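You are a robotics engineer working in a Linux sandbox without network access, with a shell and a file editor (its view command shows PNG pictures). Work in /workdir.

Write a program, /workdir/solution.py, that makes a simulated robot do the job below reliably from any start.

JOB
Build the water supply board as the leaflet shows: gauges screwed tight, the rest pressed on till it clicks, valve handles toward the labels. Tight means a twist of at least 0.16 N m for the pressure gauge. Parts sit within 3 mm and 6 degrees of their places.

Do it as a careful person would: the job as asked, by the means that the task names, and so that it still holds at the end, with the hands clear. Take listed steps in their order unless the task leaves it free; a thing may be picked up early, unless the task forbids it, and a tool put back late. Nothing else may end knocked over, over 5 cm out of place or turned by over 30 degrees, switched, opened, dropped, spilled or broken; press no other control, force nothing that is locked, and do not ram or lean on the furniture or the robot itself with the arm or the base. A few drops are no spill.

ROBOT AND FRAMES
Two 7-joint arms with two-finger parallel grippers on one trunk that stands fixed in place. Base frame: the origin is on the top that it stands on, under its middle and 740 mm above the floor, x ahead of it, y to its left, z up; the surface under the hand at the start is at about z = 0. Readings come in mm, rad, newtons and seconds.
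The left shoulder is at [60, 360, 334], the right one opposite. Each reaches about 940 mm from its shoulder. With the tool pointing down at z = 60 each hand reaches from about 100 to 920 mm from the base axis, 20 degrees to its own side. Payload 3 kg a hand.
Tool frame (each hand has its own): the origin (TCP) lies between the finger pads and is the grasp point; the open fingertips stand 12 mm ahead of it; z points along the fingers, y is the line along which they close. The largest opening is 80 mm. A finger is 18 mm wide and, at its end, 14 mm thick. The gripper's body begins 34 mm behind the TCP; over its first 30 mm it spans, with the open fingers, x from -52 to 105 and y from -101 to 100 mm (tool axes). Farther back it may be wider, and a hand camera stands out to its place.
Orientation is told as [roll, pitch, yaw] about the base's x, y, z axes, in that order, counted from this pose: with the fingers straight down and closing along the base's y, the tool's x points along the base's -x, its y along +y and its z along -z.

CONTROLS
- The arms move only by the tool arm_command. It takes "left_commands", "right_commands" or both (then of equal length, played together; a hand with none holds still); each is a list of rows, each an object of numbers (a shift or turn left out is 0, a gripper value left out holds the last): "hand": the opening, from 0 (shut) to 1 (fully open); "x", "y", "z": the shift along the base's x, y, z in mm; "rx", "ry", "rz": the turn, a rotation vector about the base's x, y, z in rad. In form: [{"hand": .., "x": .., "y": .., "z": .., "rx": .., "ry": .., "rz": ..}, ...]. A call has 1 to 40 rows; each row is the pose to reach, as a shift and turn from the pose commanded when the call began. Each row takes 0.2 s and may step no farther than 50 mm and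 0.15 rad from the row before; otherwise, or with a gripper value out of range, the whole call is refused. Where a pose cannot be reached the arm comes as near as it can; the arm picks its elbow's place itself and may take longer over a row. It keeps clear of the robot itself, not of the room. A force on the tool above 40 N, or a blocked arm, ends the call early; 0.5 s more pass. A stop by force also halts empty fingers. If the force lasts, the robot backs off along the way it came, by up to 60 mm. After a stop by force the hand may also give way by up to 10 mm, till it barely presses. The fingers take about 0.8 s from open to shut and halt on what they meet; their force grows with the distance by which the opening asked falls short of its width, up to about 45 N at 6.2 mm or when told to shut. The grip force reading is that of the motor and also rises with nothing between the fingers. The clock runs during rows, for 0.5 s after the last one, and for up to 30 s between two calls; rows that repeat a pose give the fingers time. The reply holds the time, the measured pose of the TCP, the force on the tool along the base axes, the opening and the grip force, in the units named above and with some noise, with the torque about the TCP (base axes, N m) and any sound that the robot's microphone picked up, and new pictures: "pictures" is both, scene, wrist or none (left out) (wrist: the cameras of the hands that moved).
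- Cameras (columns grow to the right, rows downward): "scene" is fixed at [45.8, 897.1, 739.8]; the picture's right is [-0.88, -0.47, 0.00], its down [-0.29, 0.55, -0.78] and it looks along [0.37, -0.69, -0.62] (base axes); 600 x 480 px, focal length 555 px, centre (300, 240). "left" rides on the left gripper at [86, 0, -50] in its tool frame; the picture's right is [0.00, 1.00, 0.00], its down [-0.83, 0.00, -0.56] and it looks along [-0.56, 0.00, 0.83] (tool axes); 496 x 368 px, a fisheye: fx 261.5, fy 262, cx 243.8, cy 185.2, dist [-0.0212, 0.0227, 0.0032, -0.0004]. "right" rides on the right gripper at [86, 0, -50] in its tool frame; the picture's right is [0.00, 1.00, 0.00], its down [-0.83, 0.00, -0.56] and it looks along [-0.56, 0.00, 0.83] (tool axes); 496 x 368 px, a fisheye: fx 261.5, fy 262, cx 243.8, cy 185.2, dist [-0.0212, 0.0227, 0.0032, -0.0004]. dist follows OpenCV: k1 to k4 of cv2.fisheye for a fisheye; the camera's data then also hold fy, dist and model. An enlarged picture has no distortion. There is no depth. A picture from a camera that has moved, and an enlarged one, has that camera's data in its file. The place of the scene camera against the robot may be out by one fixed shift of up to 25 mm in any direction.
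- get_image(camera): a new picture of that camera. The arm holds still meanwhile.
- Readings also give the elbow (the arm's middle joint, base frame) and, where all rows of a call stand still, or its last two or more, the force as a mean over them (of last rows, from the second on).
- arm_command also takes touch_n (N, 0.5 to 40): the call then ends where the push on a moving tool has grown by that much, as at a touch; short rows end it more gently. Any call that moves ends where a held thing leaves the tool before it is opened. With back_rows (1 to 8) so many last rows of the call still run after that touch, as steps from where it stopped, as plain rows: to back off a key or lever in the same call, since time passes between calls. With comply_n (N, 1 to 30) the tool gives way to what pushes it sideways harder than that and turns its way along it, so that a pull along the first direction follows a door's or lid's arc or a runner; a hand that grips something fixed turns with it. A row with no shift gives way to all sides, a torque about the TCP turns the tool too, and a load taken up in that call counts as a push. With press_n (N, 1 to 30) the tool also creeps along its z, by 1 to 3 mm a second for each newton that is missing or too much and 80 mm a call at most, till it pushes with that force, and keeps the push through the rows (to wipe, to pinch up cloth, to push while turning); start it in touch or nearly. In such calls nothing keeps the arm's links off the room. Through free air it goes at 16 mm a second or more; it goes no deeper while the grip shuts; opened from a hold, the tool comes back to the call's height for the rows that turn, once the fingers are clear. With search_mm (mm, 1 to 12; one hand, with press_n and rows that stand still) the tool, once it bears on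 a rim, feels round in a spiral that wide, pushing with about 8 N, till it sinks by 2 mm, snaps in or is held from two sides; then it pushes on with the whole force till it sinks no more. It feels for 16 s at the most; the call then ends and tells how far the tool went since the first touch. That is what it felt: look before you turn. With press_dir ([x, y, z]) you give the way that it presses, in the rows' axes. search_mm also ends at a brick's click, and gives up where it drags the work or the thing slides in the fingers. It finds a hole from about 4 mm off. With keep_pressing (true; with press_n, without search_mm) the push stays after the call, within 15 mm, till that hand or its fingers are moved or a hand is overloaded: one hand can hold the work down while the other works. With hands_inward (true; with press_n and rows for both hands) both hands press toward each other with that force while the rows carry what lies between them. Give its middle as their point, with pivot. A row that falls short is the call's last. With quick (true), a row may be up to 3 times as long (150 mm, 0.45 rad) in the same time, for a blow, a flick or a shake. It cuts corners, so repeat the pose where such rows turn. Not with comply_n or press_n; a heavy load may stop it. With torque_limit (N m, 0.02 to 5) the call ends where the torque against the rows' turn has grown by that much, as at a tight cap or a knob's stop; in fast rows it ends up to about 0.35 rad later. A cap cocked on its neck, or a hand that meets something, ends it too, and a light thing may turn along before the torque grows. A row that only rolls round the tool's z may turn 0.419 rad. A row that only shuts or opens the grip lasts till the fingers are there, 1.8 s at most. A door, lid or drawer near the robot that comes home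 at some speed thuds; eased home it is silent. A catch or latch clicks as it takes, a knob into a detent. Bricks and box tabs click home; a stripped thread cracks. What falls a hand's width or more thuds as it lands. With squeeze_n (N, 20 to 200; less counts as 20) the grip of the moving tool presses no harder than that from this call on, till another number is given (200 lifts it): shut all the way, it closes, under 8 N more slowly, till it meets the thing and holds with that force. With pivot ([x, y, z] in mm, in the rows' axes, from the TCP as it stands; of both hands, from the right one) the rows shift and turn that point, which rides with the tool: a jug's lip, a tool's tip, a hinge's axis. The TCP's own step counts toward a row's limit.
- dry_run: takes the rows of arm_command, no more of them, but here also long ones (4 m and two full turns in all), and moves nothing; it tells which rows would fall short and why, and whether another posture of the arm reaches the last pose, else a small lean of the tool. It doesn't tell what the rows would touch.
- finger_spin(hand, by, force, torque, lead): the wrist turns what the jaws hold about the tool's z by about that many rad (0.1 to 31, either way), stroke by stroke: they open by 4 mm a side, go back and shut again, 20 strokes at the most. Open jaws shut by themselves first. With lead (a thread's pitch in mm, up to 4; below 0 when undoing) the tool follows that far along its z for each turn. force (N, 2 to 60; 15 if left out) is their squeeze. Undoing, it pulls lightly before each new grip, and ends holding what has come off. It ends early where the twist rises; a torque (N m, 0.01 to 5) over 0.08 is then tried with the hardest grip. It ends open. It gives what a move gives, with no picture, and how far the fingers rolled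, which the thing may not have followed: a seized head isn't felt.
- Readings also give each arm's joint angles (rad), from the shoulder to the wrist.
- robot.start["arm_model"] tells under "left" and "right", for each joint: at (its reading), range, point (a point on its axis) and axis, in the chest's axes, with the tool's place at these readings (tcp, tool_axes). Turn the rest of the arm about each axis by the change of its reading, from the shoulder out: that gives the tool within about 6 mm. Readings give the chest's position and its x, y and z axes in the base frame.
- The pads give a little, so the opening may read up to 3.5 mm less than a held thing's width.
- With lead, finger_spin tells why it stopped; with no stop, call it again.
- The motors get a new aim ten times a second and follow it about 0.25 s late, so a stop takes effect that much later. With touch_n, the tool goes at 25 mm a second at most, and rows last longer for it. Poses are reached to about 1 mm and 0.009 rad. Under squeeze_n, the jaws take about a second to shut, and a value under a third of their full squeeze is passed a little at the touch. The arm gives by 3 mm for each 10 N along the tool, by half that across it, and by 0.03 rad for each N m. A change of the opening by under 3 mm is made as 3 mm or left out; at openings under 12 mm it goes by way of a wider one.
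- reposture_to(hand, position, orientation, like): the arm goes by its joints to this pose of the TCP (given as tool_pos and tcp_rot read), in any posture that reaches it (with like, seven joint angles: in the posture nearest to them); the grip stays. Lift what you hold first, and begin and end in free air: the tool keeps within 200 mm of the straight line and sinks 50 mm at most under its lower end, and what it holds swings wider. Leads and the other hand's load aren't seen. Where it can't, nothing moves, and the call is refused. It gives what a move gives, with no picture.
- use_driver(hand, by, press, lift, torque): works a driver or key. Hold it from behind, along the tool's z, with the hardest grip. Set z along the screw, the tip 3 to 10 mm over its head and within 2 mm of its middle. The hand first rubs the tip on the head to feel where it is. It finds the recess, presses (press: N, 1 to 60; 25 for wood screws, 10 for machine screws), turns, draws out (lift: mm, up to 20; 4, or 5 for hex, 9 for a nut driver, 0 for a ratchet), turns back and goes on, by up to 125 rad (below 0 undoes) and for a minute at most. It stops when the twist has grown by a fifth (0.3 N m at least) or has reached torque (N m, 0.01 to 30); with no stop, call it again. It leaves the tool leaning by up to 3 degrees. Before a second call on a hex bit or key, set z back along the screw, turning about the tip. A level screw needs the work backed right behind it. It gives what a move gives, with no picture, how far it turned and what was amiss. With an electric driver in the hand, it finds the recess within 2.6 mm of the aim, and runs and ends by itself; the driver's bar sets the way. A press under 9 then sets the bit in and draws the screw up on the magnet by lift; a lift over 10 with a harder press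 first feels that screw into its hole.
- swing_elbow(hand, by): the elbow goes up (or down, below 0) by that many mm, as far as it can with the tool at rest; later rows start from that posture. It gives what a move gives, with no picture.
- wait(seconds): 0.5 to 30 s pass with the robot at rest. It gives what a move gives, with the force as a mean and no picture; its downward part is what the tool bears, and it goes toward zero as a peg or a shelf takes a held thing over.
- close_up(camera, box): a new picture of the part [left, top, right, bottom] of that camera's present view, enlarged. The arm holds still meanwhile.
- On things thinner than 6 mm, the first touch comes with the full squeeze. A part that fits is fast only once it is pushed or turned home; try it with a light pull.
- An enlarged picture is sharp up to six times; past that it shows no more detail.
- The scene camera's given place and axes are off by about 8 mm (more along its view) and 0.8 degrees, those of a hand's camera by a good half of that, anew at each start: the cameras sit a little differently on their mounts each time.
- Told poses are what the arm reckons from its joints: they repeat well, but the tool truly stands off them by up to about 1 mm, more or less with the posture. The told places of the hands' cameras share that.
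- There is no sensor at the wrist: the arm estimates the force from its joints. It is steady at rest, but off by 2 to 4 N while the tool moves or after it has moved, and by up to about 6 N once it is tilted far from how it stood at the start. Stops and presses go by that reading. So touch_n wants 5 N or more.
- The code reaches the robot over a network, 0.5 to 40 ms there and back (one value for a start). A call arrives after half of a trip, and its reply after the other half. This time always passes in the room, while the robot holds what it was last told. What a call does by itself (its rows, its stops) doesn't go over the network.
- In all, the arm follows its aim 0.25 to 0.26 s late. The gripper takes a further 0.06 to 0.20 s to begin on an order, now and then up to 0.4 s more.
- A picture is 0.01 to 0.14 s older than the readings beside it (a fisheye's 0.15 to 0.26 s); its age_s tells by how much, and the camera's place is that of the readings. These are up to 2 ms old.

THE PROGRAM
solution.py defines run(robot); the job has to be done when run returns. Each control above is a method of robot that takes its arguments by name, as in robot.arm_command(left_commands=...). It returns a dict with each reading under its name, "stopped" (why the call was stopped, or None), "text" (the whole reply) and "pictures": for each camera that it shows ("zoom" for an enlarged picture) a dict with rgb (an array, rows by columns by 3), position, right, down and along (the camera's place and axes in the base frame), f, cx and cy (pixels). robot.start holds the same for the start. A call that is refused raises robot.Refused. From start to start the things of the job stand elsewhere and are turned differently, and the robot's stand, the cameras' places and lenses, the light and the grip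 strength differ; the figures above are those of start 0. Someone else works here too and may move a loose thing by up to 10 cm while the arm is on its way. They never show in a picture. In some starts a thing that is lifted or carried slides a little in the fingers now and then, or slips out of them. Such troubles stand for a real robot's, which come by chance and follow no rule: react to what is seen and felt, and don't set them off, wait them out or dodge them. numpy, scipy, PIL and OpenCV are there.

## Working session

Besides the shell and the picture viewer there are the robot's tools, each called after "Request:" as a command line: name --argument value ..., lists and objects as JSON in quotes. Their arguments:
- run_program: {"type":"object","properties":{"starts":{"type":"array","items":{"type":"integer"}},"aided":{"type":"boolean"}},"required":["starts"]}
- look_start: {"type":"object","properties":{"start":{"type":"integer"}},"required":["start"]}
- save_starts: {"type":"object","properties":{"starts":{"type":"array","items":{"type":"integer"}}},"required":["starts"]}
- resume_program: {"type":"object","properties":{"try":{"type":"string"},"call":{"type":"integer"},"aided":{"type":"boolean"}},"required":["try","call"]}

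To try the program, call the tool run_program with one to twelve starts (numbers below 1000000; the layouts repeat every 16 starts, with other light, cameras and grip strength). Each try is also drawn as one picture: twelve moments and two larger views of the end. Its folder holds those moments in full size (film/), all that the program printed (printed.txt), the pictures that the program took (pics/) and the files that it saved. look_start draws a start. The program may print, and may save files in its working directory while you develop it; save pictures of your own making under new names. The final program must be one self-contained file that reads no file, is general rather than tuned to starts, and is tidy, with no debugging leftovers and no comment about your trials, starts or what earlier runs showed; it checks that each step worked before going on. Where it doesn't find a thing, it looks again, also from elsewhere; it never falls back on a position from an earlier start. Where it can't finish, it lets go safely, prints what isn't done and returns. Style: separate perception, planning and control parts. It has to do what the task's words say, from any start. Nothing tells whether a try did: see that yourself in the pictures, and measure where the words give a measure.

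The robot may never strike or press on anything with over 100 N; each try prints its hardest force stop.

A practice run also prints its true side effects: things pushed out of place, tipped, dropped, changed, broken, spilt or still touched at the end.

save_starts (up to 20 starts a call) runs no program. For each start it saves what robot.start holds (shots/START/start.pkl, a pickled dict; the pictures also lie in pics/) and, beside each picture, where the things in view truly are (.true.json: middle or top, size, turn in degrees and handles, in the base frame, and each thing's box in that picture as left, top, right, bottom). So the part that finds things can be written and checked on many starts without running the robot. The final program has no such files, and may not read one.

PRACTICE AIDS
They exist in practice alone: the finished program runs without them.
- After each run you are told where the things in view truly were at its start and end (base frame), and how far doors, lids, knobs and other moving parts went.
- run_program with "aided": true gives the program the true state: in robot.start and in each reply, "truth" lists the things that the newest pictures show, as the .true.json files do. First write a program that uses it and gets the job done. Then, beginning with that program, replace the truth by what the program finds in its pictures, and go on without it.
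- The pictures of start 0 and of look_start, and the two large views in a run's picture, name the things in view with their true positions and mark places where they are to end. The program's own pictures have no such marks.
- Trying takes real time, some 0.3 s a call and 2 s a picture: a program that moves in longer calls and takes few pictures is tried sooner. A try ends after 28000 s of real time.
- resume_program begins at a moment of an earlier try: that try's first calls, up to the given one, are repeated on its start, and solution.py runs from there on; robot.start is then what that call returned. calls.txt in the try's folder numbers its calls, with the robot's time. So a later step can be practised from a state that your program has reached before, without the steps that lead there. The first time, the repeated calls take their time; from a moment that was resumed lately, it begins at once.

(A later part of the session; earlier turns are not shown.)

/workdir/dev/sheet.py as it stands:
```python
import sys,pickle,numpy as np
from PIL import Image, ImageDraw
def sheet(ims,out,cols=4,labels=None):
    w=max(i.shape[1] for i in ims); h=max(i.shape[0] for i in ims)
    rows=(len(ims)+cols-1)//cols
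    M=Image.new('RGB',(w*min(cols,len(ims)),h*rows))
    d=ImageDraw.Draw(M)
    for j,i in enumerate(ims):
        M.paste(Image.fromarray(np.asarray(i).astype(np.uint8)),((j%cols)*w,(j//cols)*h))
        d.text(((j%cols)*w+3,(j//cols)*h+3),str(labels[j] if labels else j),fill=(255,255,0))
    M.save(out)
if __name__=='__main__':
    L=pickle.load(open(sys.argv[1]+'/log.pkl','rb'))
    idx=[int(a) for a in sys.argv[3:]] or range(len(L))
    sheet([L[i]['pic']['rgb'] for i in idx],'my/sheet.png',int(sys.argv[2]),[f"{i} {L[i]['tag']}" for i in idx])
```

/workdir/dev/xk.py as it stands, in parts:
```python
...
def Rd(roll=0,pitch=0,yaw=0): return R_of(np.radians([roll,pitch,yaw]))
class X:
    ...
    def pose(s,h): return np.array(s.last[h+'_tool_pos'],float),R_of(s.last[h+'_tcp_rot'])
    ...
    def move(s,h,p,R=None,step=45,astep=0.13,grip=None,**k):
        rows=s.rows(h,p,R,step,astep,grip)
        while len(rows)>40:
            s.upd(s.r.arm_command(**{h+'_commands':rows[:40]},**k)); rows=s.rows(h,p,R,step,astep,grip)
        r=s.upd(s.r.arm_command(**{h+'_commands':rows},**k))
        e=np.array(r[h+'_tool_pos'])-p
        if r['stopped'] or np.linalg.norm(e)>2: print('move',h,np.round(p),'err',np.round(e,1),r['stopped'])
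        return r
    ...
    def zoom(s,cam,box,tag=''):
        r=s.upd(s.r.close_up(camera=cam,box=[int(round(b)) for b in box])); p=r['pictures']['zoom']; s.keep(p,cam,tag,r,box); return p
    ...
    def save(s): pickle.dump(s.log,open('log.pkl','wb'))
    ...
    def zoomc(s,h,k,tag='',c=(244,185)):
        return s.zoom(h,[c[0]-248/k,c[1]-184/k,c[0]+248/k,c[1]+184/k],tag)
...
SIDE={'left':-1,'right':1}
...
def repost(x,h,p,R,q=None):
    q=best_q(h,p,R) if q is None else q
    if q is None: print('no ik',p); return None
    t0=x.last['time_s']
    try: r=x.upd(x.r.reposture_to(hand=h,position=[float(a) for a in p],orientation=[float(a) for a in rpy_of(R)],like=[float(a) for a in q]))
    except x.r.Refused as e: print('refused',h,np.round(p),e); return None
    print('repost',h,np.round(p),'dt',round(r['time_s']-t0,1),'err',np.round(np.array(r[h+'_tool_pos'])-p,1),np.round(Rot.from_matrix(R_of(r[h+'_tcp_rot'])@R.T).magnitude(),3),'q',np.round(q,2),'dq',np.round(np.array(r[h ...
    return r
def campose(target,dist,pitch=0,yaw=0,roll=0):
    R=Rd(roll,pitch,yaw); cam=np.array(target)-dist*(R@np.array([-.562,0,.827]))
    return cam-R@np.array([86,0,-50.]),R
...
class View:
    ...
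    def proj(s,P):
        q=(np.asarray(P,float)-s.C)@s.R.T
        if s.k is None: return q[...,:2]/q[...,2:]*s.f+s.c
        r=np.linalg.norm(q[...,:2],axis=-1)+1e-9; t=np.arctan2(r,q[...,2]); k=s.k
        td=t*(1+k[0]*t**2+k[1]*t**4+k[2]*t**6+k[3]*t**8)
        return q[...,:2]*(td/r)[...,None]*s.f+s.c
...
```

```bash
cd /workdir; head -16 runs/006_start7/printed.txt | cut -c1-250; python3 - <<'E'
import pickle
L=pickle.load(open('runs/006_start7/log.pkl','rb'))
print([(i,e['tag']) for i,e in enumerate(L) if e['tag']!='cal'])
E
python3 dev/sheet.py runs/006_start7 4 0 1 2 3 4 5 6 7 8 9 10 11
```

```text
dict_keys(['stopped', 'text', 'taken', 'pictures'])
repost left [396. 439. 109.] dt 3.5 err [ 0.1  0.2 -0.3] 0.006 q [ 1.75  0.97 -1.32  2.83  1.05  0.54  0.98] dq [-0.01 -0.02  0.    0.   -0.02 -0.02  0.02] None
repost left [406. 461.  91.] dt 1.1 err [0.  0.2 0.2] 0.002 q [ 1.56  0.95 -1.23  2.75  0.81  0.5   1.29] dq [-0.   -0.    0.    0.   -0.01 -0.    0.01] None
repost left [289. 562.  95.] dt 3.3 err [-0.1  0.5  0.3] 0.001 q [ 0.02  0.06 -0.86  2.73  0.52  0.85  0.27] dq [-0.02  0.    0.02 -0.    0.    0.   -0.  ] None
repost left [294. 517. 103.] dt 4.5 err [ 0.   0.2 -0.3] 0.006 q [-1.67 -0.73  1.49  2.97  1.31  0.76  0.67] dq [ 0.    0.06 -0.02  0.   -0.04 -0.05  0.01] None
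refused left [276. 503. 100.] it found no way there; nothing moved
repost left [450 450 330] dt 3.2 err [-0.1 -0.3 -0.2] 0.003 q [-0.15 -0.45 -0.07  2.53 -0.04  1.06 -0.2 ] dq [ 0.  0. -0.  0.  0.  0. -0.] None
repost right [ 450 -300  400] dt 1.9 err [-0.3 -0.1 -0.5] 0.003 q [ 0.06 -0.52  0.08  2.41  0.04  1.25  0.12] dq [ 0.01 -0.   -0.01  0.   -0.01 -0.    0.  ] None
refused right [111. 266. 145.] it found no way there; nothing moved
repost right [177. 220. 147.] dt 2.7 err [-0.2 -0.1 -0.2] 0.004 q [ 1.32  0.38  0.05  2.06 -0.03  0.7  -1.14] dq [-0.04  0.    0.04  0.   -0.03  0.    0.02] None
refused right [124. 211. 147.] it found no way there; nothing moved
refused right [148. 228. 151.] it found no way there; nothing moved
refused right [ 69. 226. 122.] it found no way there; nothing moved
refused right [128. 192. 127.] it found no way there; nothing moved
refused right [ 94. 178. 127.] it found no way there; nothing moved
repost right [ 269. -132.  123.] dt 3.0 err [ 0.3 -0.4  0. ] 0.004 q [-0.15 -0.5   1.24  2.97  1.29  0.58 -1.69] dq [ 0.04  0.04 -0.05  0.   -0.04 -0.04  0.02] None
[(0, 'finger'), (1, 'finger'), (2, 'finger'), (3, 'gauge'), (4, 'gauge'), (5, 'stop'), (6, 'stop'), (7, 'valve'), (8, 'clip'), (9, 'plate'), (10, 'header'), (11, 'header'), (12, 'header'), (13, 'header'), (14, 'header'), (15, 'header')]
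```

View /workdir/my/sheet.png

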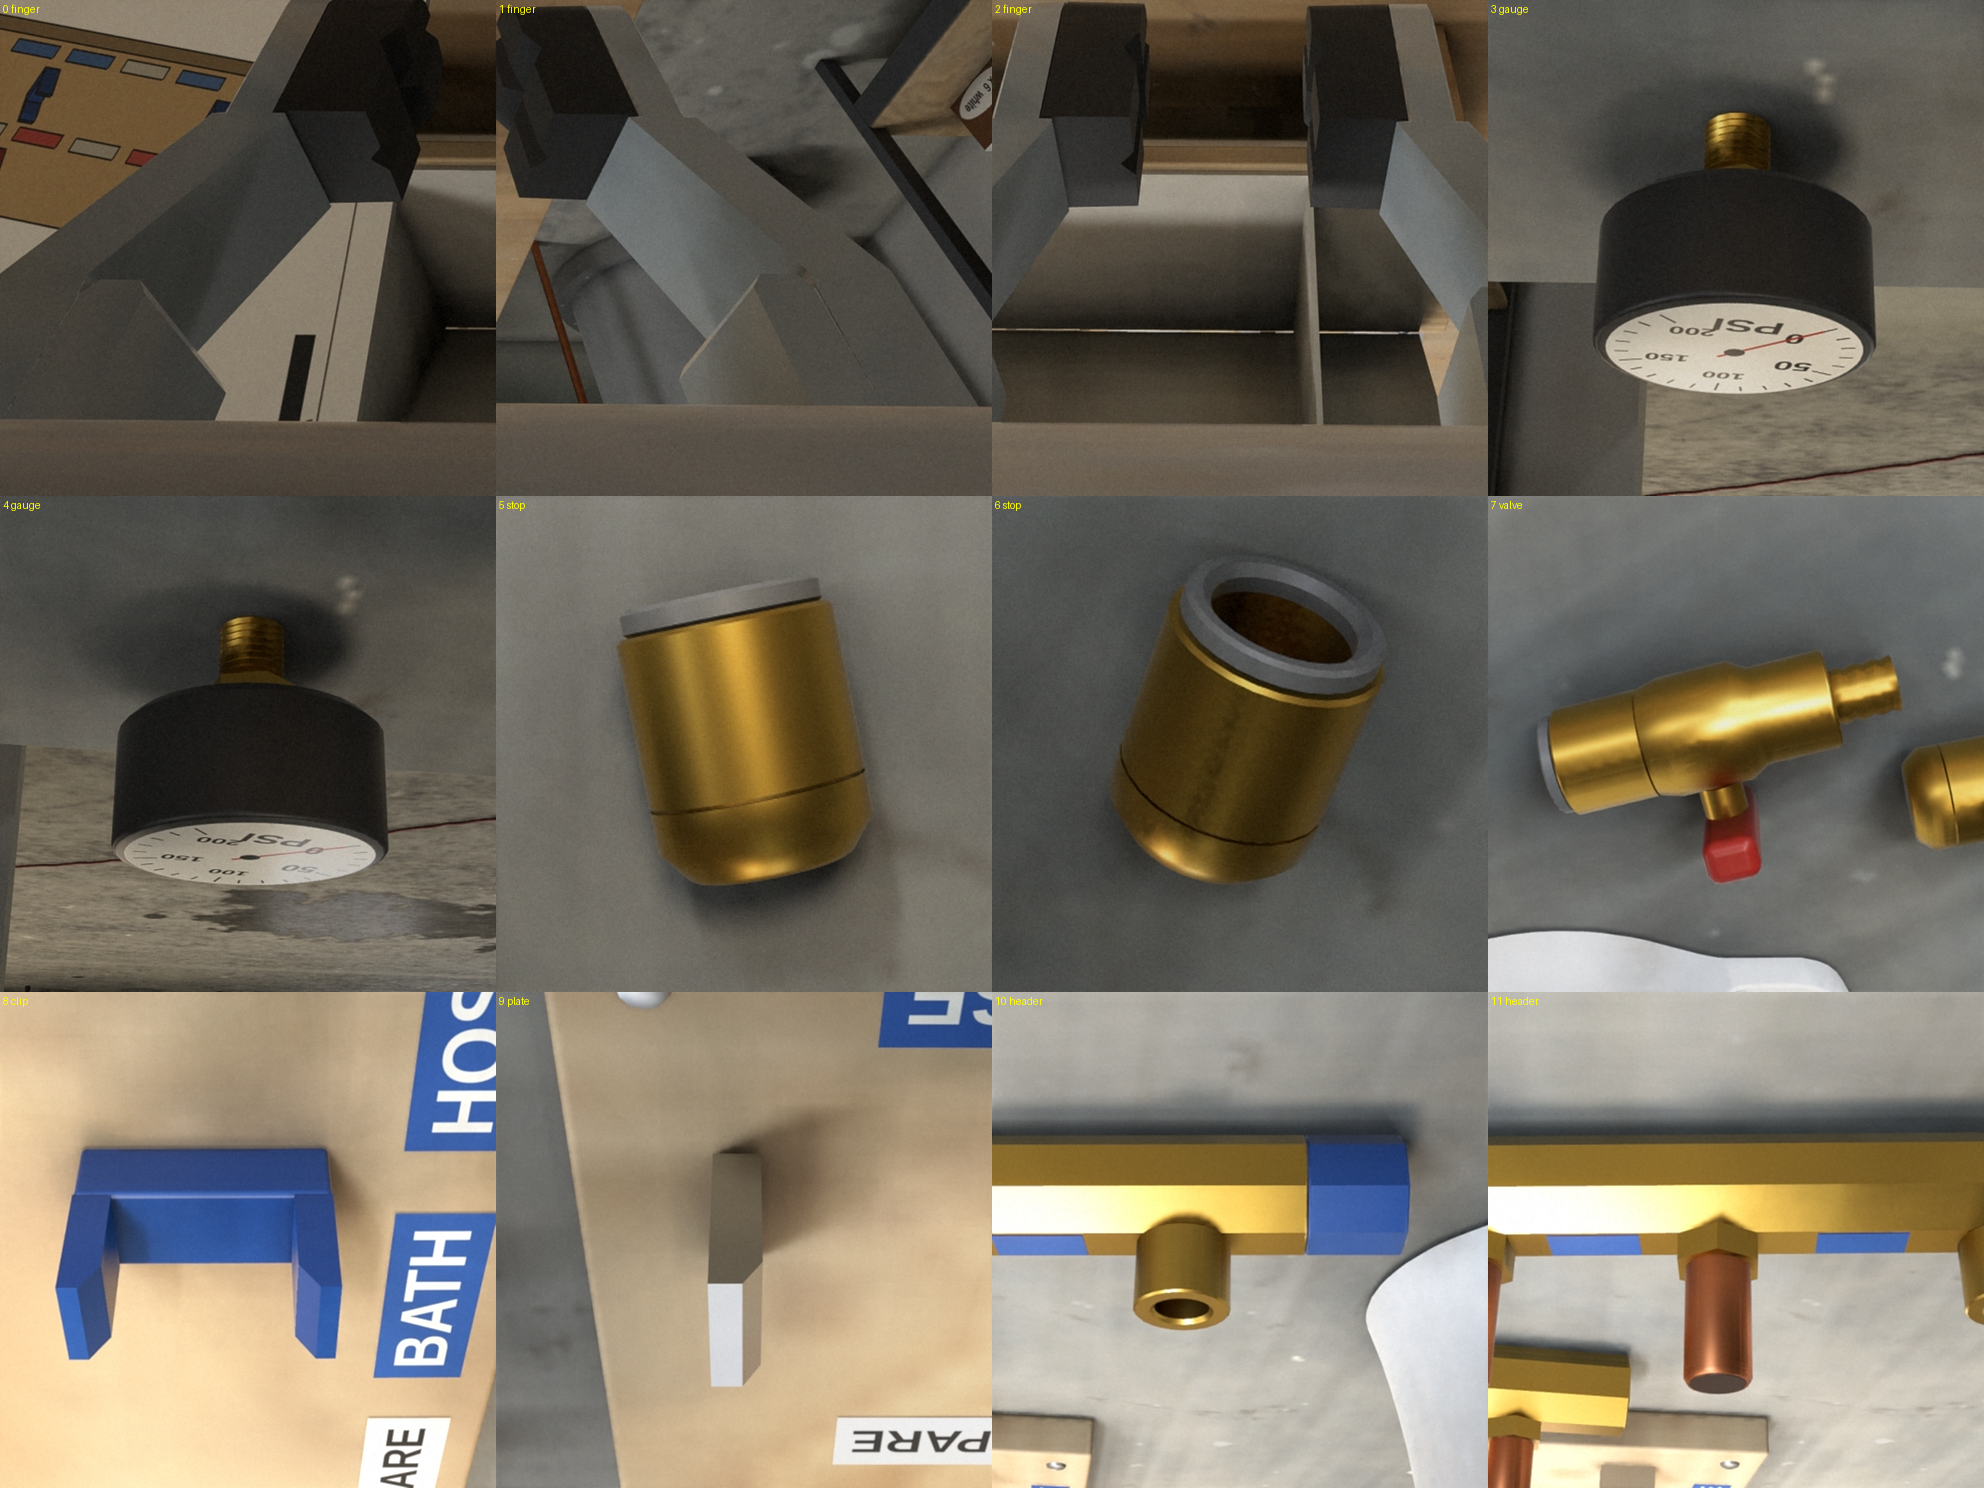

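```bash
cd /workdir; cat >> dev/x_view.py <<'E'
def dry(x,h,poses):
    p0,Ra=x.pose(h)
    rows=[dict(zip(['x','y','z','rx','ry','rz'],map(float,np.r_[np.array(p)-p0,Rot.from_matrix(R@Ra.T).as_rotvec()]))) for p,R in poses]
    try: return x.r.dry_run(**{h+'_commands':rows})
    except x.r.Refused as e: return {'text':'REFUSED '+str(e)}
E
cat dev/x_base.py dev/x_kin.py dev/x_view.py > dev/xk.py
cat > dev/x4.py <<'E'
def run(robot):
    x=X(robot); t0=time.time()
    L,R='left','right'
    repost(x,R,[450,-450,330],Rd())
    repost(x,L,[450,400,330],Rd())
    for p,yaw in (([208,370,15],0),([208,370,15],180),([146,242,15],-35),([132,461,15],55),([83,508,35],80),([151,528,35],60),([250,410,15],0),([300,360,15],0)):
        t=time.time(); r=dry(x,L,[(p,Rd(0,0,yaw))]); print(p,yaw,{k:v for k,v in r.items() if k!='text'},r['text'],time.time()-t)
    repost(x,L,[200,750,330],Rd(0,0,70))
    repost(x,R,[250,100,200],Rd(0,0,90))
    for p,yaw in (([146,242,15],90),([146,242,15],0),([104,202,15],90),([104,202,15],0),([10,191,15],90),([43,79,15],90),([89,0,15],0),([89,0,15],180),([208,370,15],0),([208,370,15],180),([176,285,15],90)):
        t=time.time(); r=dry(x,R,[([p[0],p[1],200],Rd(0,0,yaw)),(p,Rd(0,0,yaw))]); print(p,yaw,r['text'],time.time()-t)
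    x.save()
E
cat dev/xk.py dev/x4.py > solution.py
```

```text
(no output)
```

Request:
run_program --starts '[7]' --aided true

```text
start 7: the program ran to its end; ended at 8 s after 23 calls; force stops 0; side effects: none; picture: runs/007_start7/film.png
truly, at the start (base frame, mm): cold water header middle [318.0, -410.0, 32.0], turned 10.0 degrees; hot water header middle [454.0, -276.0, 32.0], turned 176.0 degrees; pressure gauge middle [396.0, 520.0, 22.0], turned -10.0 degrees; pressure gauge middle [374.0, 306.0, 31.0], turned -8.0 degrees; cold ball valve middle [402.0, 368.0, 25.0], turned 0.0 degrees; cold ball valve middle [467.0, 121.0, 19.0], turned -8.0 degrees; cold ball valve middle [387.0, 229.0, 23.0], turned 130.0 degrees; hot ball valve middle [146.0, 242.0, 15.0], turned 145.0 degrees; hot ball valve middle [558.0, 251.0, 15.0], turned 107.0 degrees; brass end stop middle [466.0, 188.0, 12.0], turned -46.0 degrees; brass end stop middle [289.0, 525.0, 12.0], turned -78.0 degrees; brass end stop middle [104.0, 202.0, 12.0], turned -112.0 degrees; leaflet middle [639.0, -5.0, 193.0], turned -90.0 degrees; fitting pegboard middle [365.0, 340.0, 10.0], turned -90.0 degrees; leaflet middle [991.0, -225.0, 233.0], turned 90.0 degrees
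truly, at the end (base frame, mm): cold water header middle [318.0, -410.0, 32.0], turned 10.0 degrees; hot water header middle [454.0, -276.0, 32.0], turned 176.0 degrees; pressure gauge middle [396.0, 520.0, 22.0], turned -10.0 degrees; pressure gauge middle [374.0, 306.0, 31.0], turned -8.0 degrees; cold ball valve middle [402.0, 368.0, 25.0], turned 0.0 degrees; cold ball valve middle [467.0, 121.0, 19.0], turned -8.0 degrees; cold ball valve middle [387.0, 229.0, 23.0], turned 130.0 degrees; hot ball valve middle [146.0, 242.0, 15.0], turned 145.0 degrees; hot ball valve middle [558.0, 251.0, 15.0], turned 107.0 degrees; brass end stop middle [466.0, 188.0, 12.0], turned -46.0 degrees; brass end stop middle [289.0, 525.0, 12.0], turned -78.0 degrees; brass end stop middle [104.0, 202.0, 12.0], turned -112.0 degrees; fitting pegboard middle [365.0, 340.0, 10.0], turned -90.0 degrees; leaflet middle [639.0, -5.0, 193.0], turned -90.0 degrees
20.0], 'yaw': -90.0, 'tilt': 0, 'foot_top_z': [0.0, 21.0]}], 'pictures': {}} every row is in reach 0.07554340362548828
repost left [200 750 330] dt 2.4 err [-0.3  0.1 -0.3] 0.003 q [-1.1  -0.4  -0.11  2.49 -0.05  1.05  0.04] dq [-0.01  0.    0.01  0.    0.    0.   -0.01] None
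repost right [250 100 200] dt 1.9 err [-0.7  0.8 -0.2] 0.006 q [ 0.56  0.06  0.61  2.39 -0.05  0.71 -0.35] dq [ 0.    0.   -0.   -0.   -0.01  0.01  0.01] None
[146, 242, 15] 90 right hand would fall short: row 1, 2 (row 1: the arm would meet the other arm; short by 41.0 mm and 0.0 rad; no clear posture reaches the last pose from here; it does with the tool turned by [0.192, 0.192, 0.0] rad about the base axes) 0.18554091453552246
[146, 242, 15] 0 right hand would fall short: row 1, 2 (row 1: the arm would meet the other arm; short by 80.0 mm and 0.716 rad; no clear posture reaches the last pose from here) 0.280489444732666
[104, 202, 15] 90 every row is in reach 0.0789482593536377
[104, 202, 15] 0 right hand would fall short: row 1, 2 (row 1: the arm would meet the other arm; short by 57.0 mm and 0.506 rad; no clear posture reaches the last pose from here) 0.27963805198669434
[10, 191, 15] 90 every row is in reach 0.0777122974395752
[43, 79, 15] 90 right hand would fall short: row 2 (row 2: the arm would meet the robot's body; short by 23.0 mm and 0.0 rad; no clear posture reaches the last pose from here; it does with the tool turned by [0.0, 0.262, 0.0] rad about the base axes) 0.18329405784606934
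[89, 0, 15] 0 right hand would fall short: row 2 (row 2: the arm would meet the robot's body; short by 185.0 mm and 0.017 rad; no clear posture reaches the last pose from here; it does with the tool turned by [0.0, 0.524, 0.0] rad about the base axes) 0.2570922374725342
[89, 0, 15] 180 every row is in reach 0.09810829162597656
[208, 370, 15] 0 right hand would fall short: row 1, 2 (row 1: the arm would meet the other arm; short by 170.0 mm and 0.977 rad; no clear posture reaches the last pose from here) 0.27393293380737305
[208, 370, 15] 180 right hand would fall short: row 1, 2 (row 1: the arm would meet the other arm; short by 117.0 mm and 0.681 rad; no clear posture reaches the last pose from here; it does with the tool turned by [0.192, 0.192, 0.0] rad about the base axes) 0.2389216423034668
[176, 285, 15] 90 right hand would fall short: row 1, 2 (row 1: the arm would meet the other arm; short by 64.0 mm and 0.0 rad; no clear posture reaches the last pose from here) 0.19434905052185059
```

```bash
cd /workdir; cat $(ls -d runs/* | tail -1)/printed.txt
```

```text
repost right [ 450 -450  330] dt 2.2 err [-0.3 -0.3  0.6] 0.003 q [-0.15 -0.45 -0.07  2.53 -0.04  1.06 -0.2 ] dq [ 0.  0. -0. -0. -0.  0.  0.] None
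repost left [450 400 330] dt 1.2 err [0.3 0.6 0. ] 0.003 q [-0.14 -0.48  0.04  2.56  0.02  1.06 -0.12] dq [ 0.  0. -0.  0. -0. -0. -0.] None
[208, 370, 15] 0 {'stopped': None, 'left hand would fall short': "row 1 (row 1: the arm would meet the robot's body; short by 191.0 mm and 0.0 rad; no clear posture reaches the last pose from here)", 'truth': [{'name': 'cold water header', 'centre': [318.0, -410.0, 32.0], 'size': [344.0, 28.0, 64.0], 'yaw': 10.0, 'tilt': 0, 'foot_top_z': [0.0, 64.0]}, {'name': 'hot water header', 'centre': [454.0, -276.0, 32.0], 'size': [344.0, 28.0, 64.0], 'yaw': 176.0, 'tilt': 0, 'foot_top_z': [0.0, 64.0]}, {'name': 'pressure gauge', 'centre': [396.0, 520.0, 22.0], 'size': [48.0, 48.0, 44.0], 'yaw': -10.0, 'tilt': 0, 'foot_top_z': [0.0, 44.0]}, {'name': 'pressure gauge', 'centre': [374.0, 306.0, 31.0], 'size': [48.0, 48.0, 44.0], 'yaw': -8.0, 'tilt': 0, 'foot_top_z': [9.0, 53.0]}, {'name': 'cold ball valve', 'centre': [402.0, 368.0, 25.0], 'size': [38.0, 44.0, 78.0], 'yaw': 0.0, 'tilt': 87, 'foot_top_z': [-1.0, 51.0]}, {'name': 'cold ball valve', 'centre': [467.0, 121.0, 19.0], 'size': [38.0, 44.0, 78.0], 'yaw': -8.0, 'tilt': 80, 'foot_top_z': [-8.0, 47.0]}, {'name': 'cold ball valve', 'centre': [387.0, 229.0, 23.0], 'size': [38.0, 44.0, 78.0], 'yaw': 130.0, 'tilt': 101, 'foot_top_z': [-7.0, 53.0]}, {'name': 'hot ball valve', 'centre': [146.0, 242.0, 15.0], 'size': [38.0, 44.0, 78.0], 'yaw': 145.0, 'tilt': 94, 'foot_top_z': [-12.0, 42.0]}, {'name': 'hot ball valve', 'centre': [558.0, 251.0, 15.0], 'size': [38.0, 44.0, 78.0], 'yaw': 107.0, 'tilt': 94, 'foot_top_z': [-12.0, 42.0]}, {'name': 'brass end stop', 'centre': [466.0, 188.0, 12.0], 'size': [24.0, 24.0, 31.0], 'yaw': -46.0, 'tilt': 90, 'foot_top_z': [0.0, 24.0]}, {'name': 'brass end stop', 'centre':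 [289.0, 525.0, 12.0], 'size': [24.0, 24.0, 31.0], 'yaw': -78.0, 'tilt': 90, 'foot_top_z': [0.0, 24.0]}, {'name': 'brass end stop', 'centre': [104.0, 202.0, 12.0], 'size': [24.0, 24.0, 31.0], 'yaw': -112.0, 'tilt': 90, 'foot_top_z': [0.0, 24.0]}, {'name': 'fitting pegboard', 'centre': [365.0, 340.0, 10.0], 'size': [200.0, 266.0, 20.0], 'yaw': -90.0, 'tilt': 0, 'foot_top_z': [0.0, 21.0]}], 'pictures': {}} left hand would fall short: row 1 (row 1: the arm would meet the robot's body; short by 191.0 mm and 0.0 rad; no clear posture reaches the last pose from here) 0.17230701446533203
[208, 370, 15] 180 {'stopped': None, 'left hand would fall short': "row 1 (row 1: the arm would meet the robot's body; short by 192.0 mm and 1.518 rad; no clear posture reaches the last pose from here; it does with the tool turned by [-0.192, 0.192, 0.0] rad about the base axes)", 'truth': [{'name': 'cold water header', 'centre': [318.0, -410.0, 32.0], 'size': [344.0, 28.0, 64.0], 'yaw': 10.0, 'tilt': 0, 'foot_top_z': [0.0, 64.0]}, {'name': 'hot water header', 'centre': [454.0, -276.0, 32.0], 'size': [344.0, 28.0, 64.0], 'yaw': 176.0, 'tilt': 0, 'foot_top_z': [0.0, 64.0]}, {'name': 'pressure gauge', 'centre': [396.0, 520.0, 22.0], 'size': [48.0, 48.0, 44.0], 'yaw': -10.0, 'tilt': 0, 'foot_top_z': [0.0, 44.0]}, {'name': 'pressure gauge', 'centre': [374.0, 306.0, 31.0], 'size': [48.0, 48.0, 44.0], 'yaw': -8.0, 'tilt': 0, 'foot_top_z': [9.0, 53.0]}, {'name': 'cold ball valve', 'centre': [402.0, 368.0, 25.0], 'size': [38.0, 44.0, 78.0], 'yaw': 0.0, 'tilt': 87, 'foot_top_z': [-1.0, 51.0]}, {'name': 'cold ball valve', 'centre': [467.0, 121.0, 19.0], 'size': [38.0, 44.0, 78.0], 'yaw': -8.0, 'tilt': 80, 'foot_top_z': [-8.0, 47.0]}, {'name': 'cold ball valve', 'centre': [387.0, 229.0, 23.0], 'size': [38.0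, 44.0, 78.0], 'yaw': 130.0, 'tilt': 101, 'foot_top_z': [-7.0, 53.0]}, {'name': 'hot ball valve', 'centre': [146.0, 242.0, 15.0], 'size': [38.0, 44.0, 78.0], 'yaw': 145.0, 'tilt': 94, 'foot_top_z': [-12.0, 42.0]}, {'name': 'hot ball valve', 'centre': [558.0, 251.0, 15.0], 'size': [38.0, 44.0, 78.0], 'yaw': 107.0, 'tilt': 94, 'foot_top_z': [-12.0, 42.0]}, {'name': 'brass end stop', 'centre': [466.0, 188.0, 12.0], 'size': [24.0, 24.0, 31.0], 'yaw': -46.0, 'tilt': 90, 'foot_top_z': [0.0, 24.0]}, {'name': 'brass end stop', 'centre': [289.0, 525.0, 12.0], 'size': [24.0, 24.0, 31.0], 'yaw': -78.0, 'tilt': 90, 'foot_top_z': [0.0, 24.0]}, {'name': 'brass end stop', 'centre': [104.0, 202.0, 12.0], 'size': [24.0, 24.0, 31.0], 'yaw': -112.0, 'tilt': 90, 'foot_top_z': [0.0, 24.0]}, {'name': 'fitting pegboard', 'centre': [365.0, 340.0, 10.0], 'size': [200.0, 266.0, 20.0], 'yaw': -90.0, 'tilt': 0, 'foot_top_z': [0.0, 21.0]}], 'pictures': {}} left hand would fall short: row 1 (row 1: the arm would meet the robot's body; short by 192.0 mm and 1.518 rad; no clear posture reaches the last pose from here; it does with the tool turned by [-0.192, 0.192, 0.0] rad about the base axes) 0.24572300910949707
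[146, 242, 15] -35 {'stopped': None, 'left hand would fall short': "row 1 (row 1: the arm would meet the robot's body; short by 261.0 mm and 0.349 rad; no clear posture reaches the last pose from here)", 'truth': [{'name': 'cold water header', 'centre': [318.0, -410.0, 32.0], 'size': [344.0, 28.0, 64.0], 'yaw': 10.0, 'tilt': 0, 'foot_top_z': [0.0, 64.0]}, {'name': 'hot water header', 'centre': [454.0, -276.0, 32.0], 'size': [344.0, 28.0, 64.0], 'yaw': 176.0, 'tilt': 0, 'foot_top_z': [0.0, 64.0]}, {'name': 'pressure gauge', 'centre': [396.0, 520.0, 22.0], 'size': [48.0, 48.0, 44.0], 'yaw': -10.0, 'tilt': 0, 'foot_top_z': [0.0, 44.0]}, {'name': 'pressure gauge', 'centre': [374.0, 306.0, 31.0], 'size': [48.0, 48.0, 44.0], 'yaw': -8.0, 'tilt': 0, 'foot_top_z': [9.0, 53.0]}, {'name': 'cold ball valve', 'centre': [402.0, 368.0, 25.0], 'size': [38.0, 44.0, 78.0], 'yaw': 0.0, 'tilt': 87, 'foot_top_z': [-1.0, 51.0]}, {'name': 'cold ball valve', 'centre': [467.0, 121.0, 19.0], 'size': [38.0, 44.0, 78.0], 'yaw': -8.0, 'tilt': 80, 'foot_top_z': [-8.0, 47.0]}, {'name': 'cold ball valve', 'centre': [387.0, 229.0, 23.0], 'size': [38.0, 44.0, 78.0], 'yaw': 130.0, 'tilt': 101, 'foot_top_z': [-7.0, 53.0]}, {'name': 'hot ball valve', 'centre': [146.0, 242.0, 15.0], 'size': [38.0, 44.0, 78.0], 'yaw': 145.0, 'tilt': 94, 'foot_top_z': [-12.0, 42.0]}, {'name': 'hot ball valve', 'centre': [558.0, 251.0, 15.0], 'size': [38.0, 44.0, 78.0], 'yaw': 107.0, 'tilt': 94, 'foot_top_z': [-12.0, 42.0]}, {'name': 'brass end stop', 'centre': [466.0, 188.0, 12.0], 'size': [24.0, 24.0, 31.0], 'yaw': -46.0, 'tilt': 90, 'foot_top_z': [0.0, 24.0]}, {'name': 'brass end stop', 'centre': [289.0, 525.0, 12.0], 'size': [24.0, 24.0, 31.0], 'yaw': -78.0, 'tilt': 90, 'foot_top_z': [0.0, 24.0]}, {'name': 'brass end stop',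 'centre': [104.0, 202.0, 12.0], 'size': [24.0, 24.0, 31.0], 'yaw': -112.0, 'tilt': 90, 'foot_top_z': [0.0, 24.0]}, {'name': 'fitting pegboard', 'centre': [365.0, 340.0, 10.0], 'size': [200.0, 266.0, 20.0], 'yaw': -90.0, 'tilt': 0, 'foot_top_z': [0.0, 21.0]}], 'pictures': {}} left hand would fall short: row 1 (row 1: the arm would meet the robot's body; short by 261.0 mm and 0.349 rad; no clear posture reaches the last pose from here) 0.19115519523620605
[132, 461, 15] 55 {'stopped': None, 'left hand would fall short': 'row 1 (row 1: joint 2, 4 at its end (1 is at the shoulder); short by 239.0 mm and 0.489 rad; no clear posture reaches the last pose from here)', 'truth': [{'name': 'cold water header', 'centre': [318.0, -410.0, 32.0], 'size': [344.0, 28.0, 64.0], 'yaw': 10.0, 'tilt': 0, 'foot_top_z': [0.0, 64.0]}, {'name': 'hot water header', 'centre': [454.0, -276.0, 32.0], 'size': [344.0, 28.0, 64.0], 'yaw': 176.0, 'tilt': 0, 'foot_top_z': [0.0, 64.0]}, {'name': 'pressure gauge', 'centre': [396.0, 520.0, 22.0], 'size': [48.0, 48.0, 44.0], 'yaw': -10.0, 'tilt': 0, 'foot_top_z': [0.0, 44.0]}, {'name': 'pressure gauge', 'centre': [374.0, 306.0, 31.0], 'size': [48.0, 48.0, 44.0], 'yaw': -8.0, 'tilt': 0, 'foot_top_z': [9.0, 53.0]}, {'name': 'cold ball valve', 'centre': [402.0, 368.0, 25.0], 'size': [38.0, 44.0, 78.0], 'yaw': 0.0, 'tilt': 87, 'foot_top_z': [-1.0, 51.0]}, {'name': 'cold ball valve', 'centre': [467.0, 121.0, 19.0], 'size': [38.0, 44.0, 78.0], 'yaw': -8.0, 'tilt': 80, 'foot_top_z': [-8.0, 47.0]}, {'name': 'cold ball valve', 'centre': [387.0, 229.0, 23.0], 'size': [38.0, 44.0, 78.0], 'yaw': 130.0, 'tilt': 101, 'foot_top_z': [-7.0, 53.0]}, {'name': 'hot ball valve', 'centre': [146.0, 242.0, 15.0], 'size': [38.0, 44.0, 78.0], 'yaw': 145.0, 'tilt': 94, 'foot_top_z':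 [-12.0, 42.0]}, {'name': 'hot ball valve', 'centre': [558.0, 251.0, 15.0], 'size': [38.0, 44.0, 78.0], 'yaw': 107.0, 'tilt': 94, 'foot_top_z': [-12.0, 42.0]}, {'name': 'brass end stop', 'centre': [466.0, 188.0, 12.0], 'size': [24.0, 24.0, 31.0], 'yaw': -46.0, 'tilt': 90, 'foot_top_z': [0.0, 24.0]}, {'name': 'brass end stop', 'centre': [289.0, 525.0, 12.0], 'size': [24.0, 24.0, 31.0], 'yaw': -78.0, 'tilt': 90, 'foot_top_z': [0.0, 24.0]}, {'name': 'brass end stop', 'centre': [104.0, 202.0, 12.0], 'size': [24.0, 24.0, 31.0], 'yaw': -112.0, 'tilt': 90, 'foot_top_z': [0.0, 24.0]}, {'name': 'fitting pegboard', 'centre': [365.0, 340.0, 10.0], 'size': [200.0, 266.0, 20.0], 'yaw': -90.0, 'tilt': 0, 'foot_top_z': [0.0, 21.0]}], 'pictures': {}} left hand would fall short: row 1 (row 1: joint 2, 4 at its end (1 is at the shoulder); short by 239.0 mm and 0.489 rad; no clear posture reaches the last pose from here) 0.19386768341064453
[83, 508, 35] 80 {'stopped': None, 'left hand would fall short': 'row 1 (row 1: joint 2, 4 at its end (1 is at the shoulder); short by 270.0 mm and 0.768 rad; no clear posture reaches the last pose from here)', 'truth': [{'name': 'cold water header', 'centre': [318.0, -410.0, 32.0], 'size': [344.0, 28.0, 64.0], 'yaw': 10.0, 'tilt': 0, 'foot_top_z': [0.0, 64.0]}, {'name': 'hot water header', 'centre': [454.0, -276.0, 32.0], 'size': [344.0, 28.0, 64.0], 'yaw': 176.0, 'tilt': 0, 'foot_top_z': [0.0, 64.0]}, {'name': 'pressure gauge', 'centre': [396.0, 520.0, 22.0], 'size': [48.0, 48.0, 44.0], 'yaw': -10.0, 'tilt': 0, 'foot_top_z': [0.0, 44.0]}, {'name': 'pressure gauge', 'centre': [374.0, 306.0, 31.0], 'size': [48.0, 48.0, 44.0], 'yaw': -8.0, 'tilt': 0, 'foot_top_z': [9.0, 53.0]}, {'name': 'cold ball valve', 'centre': [402.0, 368.0, 25.0], 'size': [38.0, 44.0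, 78.0], 'yaw': 0.0, 'tilt': 87, 'foot_top_z': [-1.0, 51.0]}, {'name': 'cold ball valve', 'centre': [467.0, 121.0, 19.0], 'size': [38.0, 44.0, 78.0], 'yaw': -8.0, 'tilt': 80, 'foot_top_z': [-8.0, 47.0]}, {'name': 'cold ball valve', 'centre': [387.0, 229.0, 23.0], 'size': [38.0, 44.0, 78.0], 'yaw': 130.0, 'tilt': 101, 'foot_top_z': [-7.0, 53.0]}, {'name': 'hot ball valve', 'centre': [146.0, 242.0, 15.0], 'size': [38.0, 44.0, 78.0], 'yaw': 145.0, 'tilt': 94, 'foot_top_z': [-12.0, 42.0]}, {'name': 'hot ball valve', 'centre': [558.0, 251.0, 15.0], 'size': [38.0, 44.0, 78.0], 'yaw': 107.0, 'tilt': 94, 'foot_top_z': [-12.0, 42.0]}, {'name': 'brass end stop', 'centre': [466.0, 188.0, 12.0], 'size': [24.0, 24.0, 31.0], 'yaw': -46.0, 'tilt': 90, 'foot_top_z': [0.0, 24.0]}, {'name': 'brass end stop', 'centre': [289.0, 525.0, 12.0], 'size': [24.0, 24.0, 31.0], 'yaw': -78.0, 'tilt': 90, 'foot_top_z': [0.0, 24.0]}, {'name': 'brass end stop', 'centre': [104.0, 202.0, 12.0], 'size': [24.0, 24.0, 31.0], 'yaw': -112.0, 'tilt': 90, 'foot_top_z': [0.0, 24.0]}, {'name': 'fitting pegboard', 'centre': [365.0, 340.0, 10.0], 'size': [200.0, 266.0, 20.0], 'yaw': -90.0, 'tilt': 0, 'foot_top_z': [0.0, 21.0]}], 'pictures': {}} left hand would fall short: row 1 (row 1: joint 2, 4 at its end (1 is at the shoulder); short by 270.0 mm and 0.768 rad; no clear posture reaches the last pose from here) 0.18218636512756348
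[151, 528, 35] 60 {'stopped': None, 'left hand would fall short': 'row 1 (row 1: joint 2, 4 at its end (1 is at the shoulder); short by 201.0 mm and 0.489 rad; no clear posture reaches the last pose from here; it does with the tool turned by [-0.244, -0.07, 0.0] rad about the base axes)', 'truth': [{'name': 'cold water header', 'centre': [318.0, -410.0, 32.0], 'size': [344.0, 28.0, 64.0], 'yaw': 10.0, 'tilt': 0, 'foot_top_z': [0.0, 64.0]}, {'name': 'hot water header', 'centre': [454.0, -276.0, 32.0], 'size': [344.0, 28.0, 64.0], 'yaw': 176.0, 'tilt': 0, 'foot_top_z': [0.0, 64.0]}, {'name': 'pressure gauge', 'centre': [396.0, 520.0, 22.0], 'size': [48.0, 48.0, 44.0], 'yaw': -10.0, 'tilt': 0, 'foot_top_z': [0.0, 44.0]}, {'name': 'pressure gauge', 'centre': [374.0, 306.0, 31.0], 'size': [48.0, 48.0, 44.0], 'yaw': -8.0, 'tilt': 0, 'foot_top_z': [9.0, 53.0]}, {'name': 'cold ball valve', 'centre': [402.0, 368.0, 25.0], 'size': [38.0, 44.0, 78.0], 'yaw': 0.0, 'tilt': 87, 'foot_top_z': [-1.0, 51.0]}, {'name': 'cold ball valve', 'centre': [467.0, 121.0, 19.0], 'size': [38.0, 44.0, 78.0], 'yaw': -8.0, 'tilt': 80, 'foot_top_z': [-8.0, 47.0]}, {'name': 'cold ball valve', 'centre': [387.0, 229.0, 23.0], 'size': [38.0, 44.0, 78.0], 'yaw': 130.0, 'tilt': 101, 'foot_top_z': [-7.0, 53.0]}, {'name': 'hot ball valve', 'centre': [146.0, 242.0, 15.0], 'size': [38.0, 44.0, 78.0], 'yaw': 145.0, 'tilt': 94, 'foot_top_z': [-12.0, 42.0]}, {'name': 'hot ball valve', 'centre': [558.0, 251.0, 15.0], 'size': [38.0, 44.0, 78.0], 'yaw': 107.0, 'tilt': 94, 'foot_top_z': [-12.0, 42.0]}, {'name': 'brass end stop', 'centre': [466.0, 188.0, 12.0], 'size': [24.0, 24.0, 31.0], 'yaw': -46.0, 'tilt': 90, 'foot_top_z': [0.0, 24.0]}, {'name': 'brass end stop', 'centre': [289.0, 525.0, 12.0], 'size': [24.0, 24.0,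 31.0], 'yaw': -78.0, 'tilt': 90, 'foot_top_z': [0.0, 24.0]}, {'name': 'brass end stop', 'centre': [104.0, 202.0, 12.0], 'size': [24.0, 24.0, 31.0], 'yaw': -112.0, 'tilt': 90, 'foot_top_z': [0.0, 24.0]}, {'name': 'fitting pegboard', 'centre': [365.0, 340.0, 10.0], 'size': [200.0, 266.0, 20.0], 'yaw': -90.0, 'tilt': 0, 'foot_top_z': [0.0, 21.0]}], 'pictures': {}} left hand would fall short: row 1 (row 1: joint 2, 4 at its end (1 is at the shoulder); short by 201.0 mm and 0.489 rad; no clear posture reaches the last pose from here; it does with the tool turned by [-0.244, -0.07, 0.0] rad about the base axes) 0.17278385162353516
[250, 410, 15] 0 {'stopped': None, 'left hand would fall short': "row 1 (row 1: the arm would meet the robot's body; short by 124.0 mm and 0.0 rad; no clear posture reaches the last pose from here; it does with the tool turned by [-0.262, 0.0, 0.0] rad about the base axes)", 'truth': [{'name': 'cold water header', 'centre': [318.0, -410.0, 32.0], 'size': [344.0, 28.0, 64.0], 'yaw': 10.0, 'tilt': 0, 'foot_top_z': [0.0, 64.0]}, {'name': 'hot water header', 'centre': [454.0, -276.0, 32.0], 'size': [344.0, 28.0, 64.0], 'yaw': 176.0, 'tilt': 0, 'foot_top_z': [0.0, 64.0]}, {'name': 'pressure gauge', 'centre': [396.0, 520.0, 22.0], 'size': [48.0, 48.0, 44.0], 'yaw': -10.0, 'tilt': 0, 'foot_top_z': [0.0, 44.0]}, {'name': 'pressure gauge', 'centre': [374.0, 306.0, 31.0], 'size': [48.0, 48.0, 44.0], 'yaw': -8.0, 'tilt': 0, 'foot_top_z': [9.0, 53.0]}, {'name': 'cold ball valve', 'centre': [402.0, 368.0, 25.0], 'size': [38.0, 44.0, 78.0], 'yaw': 0.0, 'tilt': 87, 'foot_top_z': [-1.0, 51.0]}, {'name': 'cold ball valve', 'centre': [467.0, 121.0, 19.0], 'size': [38.0, 44.0, 78.0], 'yaw': -8.0, 'tilt': 80, 'foot_top_z': [-8.0, 47.0]}, {'name': 'cold ball valve', 'centre':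 [387.0, 229.0, 23.0], 'size': [38.0, 44.0, 78.0], 'yaw': 130.0, 'tilt': 101, 'foot_top_z': [-7.0, 53.0]}, {'name': 'hot ball valve', 'centre': [146.0, 242.0, 15.0], 'size': [38.0, 44.0, 78.0], 'yaw': 145.0, 'tilt': 94, 'foot_top_z': [-12.0, 42.0]}, {'name': 'hot ball valve', 'centre': [558.0, 251.0, 15.0], 'size': [38.0, 44.0, 78.0], 'yaw': 107.0, 'tilt': 94, 'foot_top_z': [-12.0, 42.0]}, {'name': 'brass end stop', 'centre': [466.0, 188.0, 12.0], 'size': [24.0, 24.0, 31.0], 'yaw': -46.0, 'tilt': 90, 'foot_top_z': [0.0, 24.0]}, {'name': 'brass end stop', 'centre': [289.0, 525.0, 12.0], 'size': [24.0, 24.0, 31.0], 'yaw': -78.0, 'tilt': 90, 'foot_top_z': [0.0, 24.0]}, {'name': 'brass end stop', 'centre': [104.0, 202.0, 12.0], 'size': [24.0, 24.0, 31.0], 'yaw': -112.0, 'tilt': 90, 'foot_top_z': [0.0, 24.0]}, {'name': 'fitting pegboard', 'centre': [365.0, 340.0, 10.0], 'size': [200.0, 266.0, 20.0], 'yaw': -90.0, 'tilt': 0, 'foot_top_z': [0.0, 21.0]}], 'pictures': {}} left hand would fall short: row 1 (row 1: the arm would meet the robot's body; short by 124.0 mm and 0.0 rad; no clear posture reaches the last pose from here; it does with the tool turned by [-0.262, 0.0, 0.0] rad about the base axes) 0.17142772674560547
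[300, 360, 15] 0 {'stopped': None, 'every row is in reach': '', 'truth': [{'name': 'cold water header', 'centre': [318.0, -410.0, 32.0], 'size': [344.0, 28.0, 64.0], 'yaw': 10.0, 'tilt': 0, 'foot_top_z': [0.0, 64.0]}, {'name': 'hot water header', 'centre': [454.0, -276.0, 32.0], 'size': [344.0, 28.0, 64.0], 'yaw': 176.0, 'tilt': 0, 'foot_top_z': [0.0, 64.0]}, {'name': 'pressure gauge', 'centre': [396.0, 520.0, 22.0], 'size': [48.0, 48.0, 44.0], 'yaw': -10.0, 'tilt': 0, 'foot_top_z': [0.0, 44.0]}, {'name': 'pressure gauge', 'centre': [374.0, 306.0, 31.0], 'size': [48.0, 48.0, 44.0], 'yaw': -8.0, 'tilt': 0, 'foot_top_z': [9.0, 53.0]}, {'name': 'cold ball valve', 'centre': [402.0, 368.0, 25.0], 'size': [38.0, 44.0, 78.0], 'yaw': 0.0, 'tilt': 87, 'foot_top_z': [-1.0, 51.0]}, {'name': 'cold ball valve', 'centre': [467.0, 121.0, 19.0], 'size': [38.0, 44.0, 78.0], 'yaw': -8.0, 'tilt': 80, 'foot_top_z': [-8.0, 47.0]}, {'name': 'cold ball valve', 'centre': [387.0, 229.0, 23.0], 'size': [38.0, 44.0, 78.0], 'yaw': 130.0, 'tilt': 101, 'foot_top_z': [-7.0, 53.0]}, {'name': 'hot ball valve', 'centre': [146.0, 242.0, 15.0], 'size': [38.0, 44.0, 78.0], 'yaw': 145.0, 'tilt': 94, 'foot_top_z': [-12.0, 42.0]}, {'name': 'hot ball valve', 'centre': [558.0, 251.0, 15.0], 'size': [38.0, 44.0, 78.0], 'yaw': 107.0, 'tilt': 94, 'foot_top_z': [-12.0, 42.0]}, {'name': 'brass end stop', 'centre': [466.0, 188.0, 12.0], 'size': [24.0, 24.0, 31.0], 'yaw': -46.0, 'tilt': 90, 'foot_top_z': [0.0, 24.0]}, {'name': 'brass end stop', 'centre': [289.0, 525.0, 12.0], 'size': [24.0, 24.0, 31.0], 'yaw': -78.0, 'tilt': 90, 'foot_top_z': [0.0, 24.0]}, {'name': 'brass end stop', 'centre': [104.0, 202.0, 12.0], 'size': [24.0, 24.0, 31.0], 'yaw': -112.0, 'tilt': 90, 'foot_top_z': [0.0, 24.0]}, {'name': 'fitting pegboard',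 'centre': [365.0, 340.0, 10.0], 'size': [200.0, 266.0, 20.0], 'yaw': -90.0, 'tilt': 0, 'foot_top_z': [0.0, 21.0]}], 'pictures': {}} every row is in reach 0.07554340362548828
repost left [200 750 330] dt 2.4 err [-0.3  0.1 -0.3] 0.003 q [-1.1  -0.4  -0.11  2.49 -0.05  1.05  0.04] dq [-0.01  0.    0.01  0.    0.    0.   -0.01] None
repost right [250 100 200] dt 1.9 err [-0.7  0.8 -0.2] 0.006 q [ 0.56  0.06  0.61  2.39 -0.05  0.71 -0.35] dq [ 0.    0.   -0.   -0.   -0.01  0.01  0.01] None
[146, 242, 15] 90 right hand would fall short: row 1, 2 (row 1: the arm would meet the other arm; short by 41.0 mm and 0.0 rad; no clear posture reaches the last pose from here; it does with the tool turned by [0.192, 0.192, 0.0] rad about the base axes) 0.18554091453552246
[146, 242, 15] 0 right hand would fall short: row 1, 2 (row 1: the arm would meet the other arm; short by 80.0 mm and 0.716 rad; no clear posture reaches the last pose from here) 0.280489444732666
[104, 202, 15] 90 every row is in reach 0.0789482593536377
[104, 202, 15] 0 right hand would fall short: row 1, 2 (row 1: the arm would meet the other arm; short by 57.0 mm and 0.506 rad; no clear posture reaches the last pose from here) 0.27963805198669434
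[10, 191, 15] 90 every row is in reach 0.0777122974395752
[43, 79, 15] 90 right hand would fall short: row 2 (row 2: the arm would meet the robot's body; short by 23.0 mm and 0.0 rad; no clear posture reaches the last pose from here; it does with the tool turned by [0.0, 0.262, 0.0] rad about the base axes) 0.18329405784606934
[89, 0, 15] 0 right hand would fall short: row 2 (row 2: the arm would meet the robot's body; short by 185.0 mm and 0.017 rad; no clear posture reaches the last pose from here; it does with the tool turned by [0.0, 0.524, 0.0] rad about the base axes) 0.2570922374725342
[89, 0, 15] 180 every row is in reach 0.09810829162597656
[208, 370, 15] 0 right hand would fall short: row 1, 2 (row 1: the arm would meet the other arm; short by 170.0 mm and 0.977 rad; no clear posture reaches the last pose from here) 0.27393293380737305
[208, 370, 15] 180 right hand would fall short: row 1, 2 (row 1: the arm would meet the other arm; short by 117.0 mm and 0.681 rad; no clear posture reaches the last pose from here; it does with the tool turned by [0.192, 0.192, 0.0] rad about the base axes) 0.2389216423034668
[176, 285, 15] 90 right hand would fall short: row 1, 2 (row 1: the arm would meet the other arm; short by 64.0 mm and 0.0 rad; no clear posture reaches the last pose from here) 0.19434905052185059
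```

```bash
cd /workdir; cat > dev/x5.py <<'E'
def run(robot):
    x=X(robot); t0=time.time()
    import io,contextlib
    def rp(h,p,R):
        b=io.StringIO()
        with contextlib.redirect_stdout(b): r=repost(x,h,p,R)
        if r is None: print(b.getvalue().strip())
        return r
    def park(h): rp(h,[330,-640*SIDE[h],420],Rd(0,0,-45*SIDE[h]))
    for h in SIDE:
        p,R=x.pose(h); x.move(h,[min(p[0],480),p[1],400])
    park('right'); park('left'); x.pic('scene','s')
    for h in SIDE:
        m=-SIDE[h]
        for (tg,d,pitch,yaw) in (([330,0,18],400,28,0),([330,0,18],300,0,0),([330,40,18],330,10,-80),([330,-20,18],330,15,80),([310,0,18],400,10,-170)):
            p,R=campose(np.array(tg)*[1,m,1],d,pitch,yaw*m)
            if rp(h,p,R): x.pic(h,'cal'); x.zoomc(h,1.7,'cal')
        for (tg,d,pitch,yaw) in (([100,130,0],450,15,-160),([490,50,0],450,20,0),([380,340,0],450,25,0),([590,400,0],450,12,0),([250,400,0],480,8,-170),([170,580,0],450,18,100)):
            p,R=campose(np.array(tg)*[1,m,1],d,pitch,yaw*m)
            if not rp(h,p,R): continue
            pic=x.pic(h,'survey'); v=View(pic)
            for t in x.log[-1]['truth'] or []:
                if 'leaflet' in t['name'] or 'peg' in t['name'] or 'panel' in t['name']: continue
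                P=np.array(t['centre']); c=v.proj(P); d=np.linalg.norm(P-v.C); r=262*(190 if 'header' in t['name'] else 65)/d
                if d<600 and 40<c[0]<456 and 30<c[1]<300:
                    x.zoom(h,[max(0,c[0]-r),max(0,c[1]-r),min(496,c[0]+r),min(368,c[1]+r)],t['name']); x.log[-1]['thing']=t
        park(h)
    x.save()
E
cat dev/xk.py dev/x5.py > solution.py
```

```text
(no output)
```

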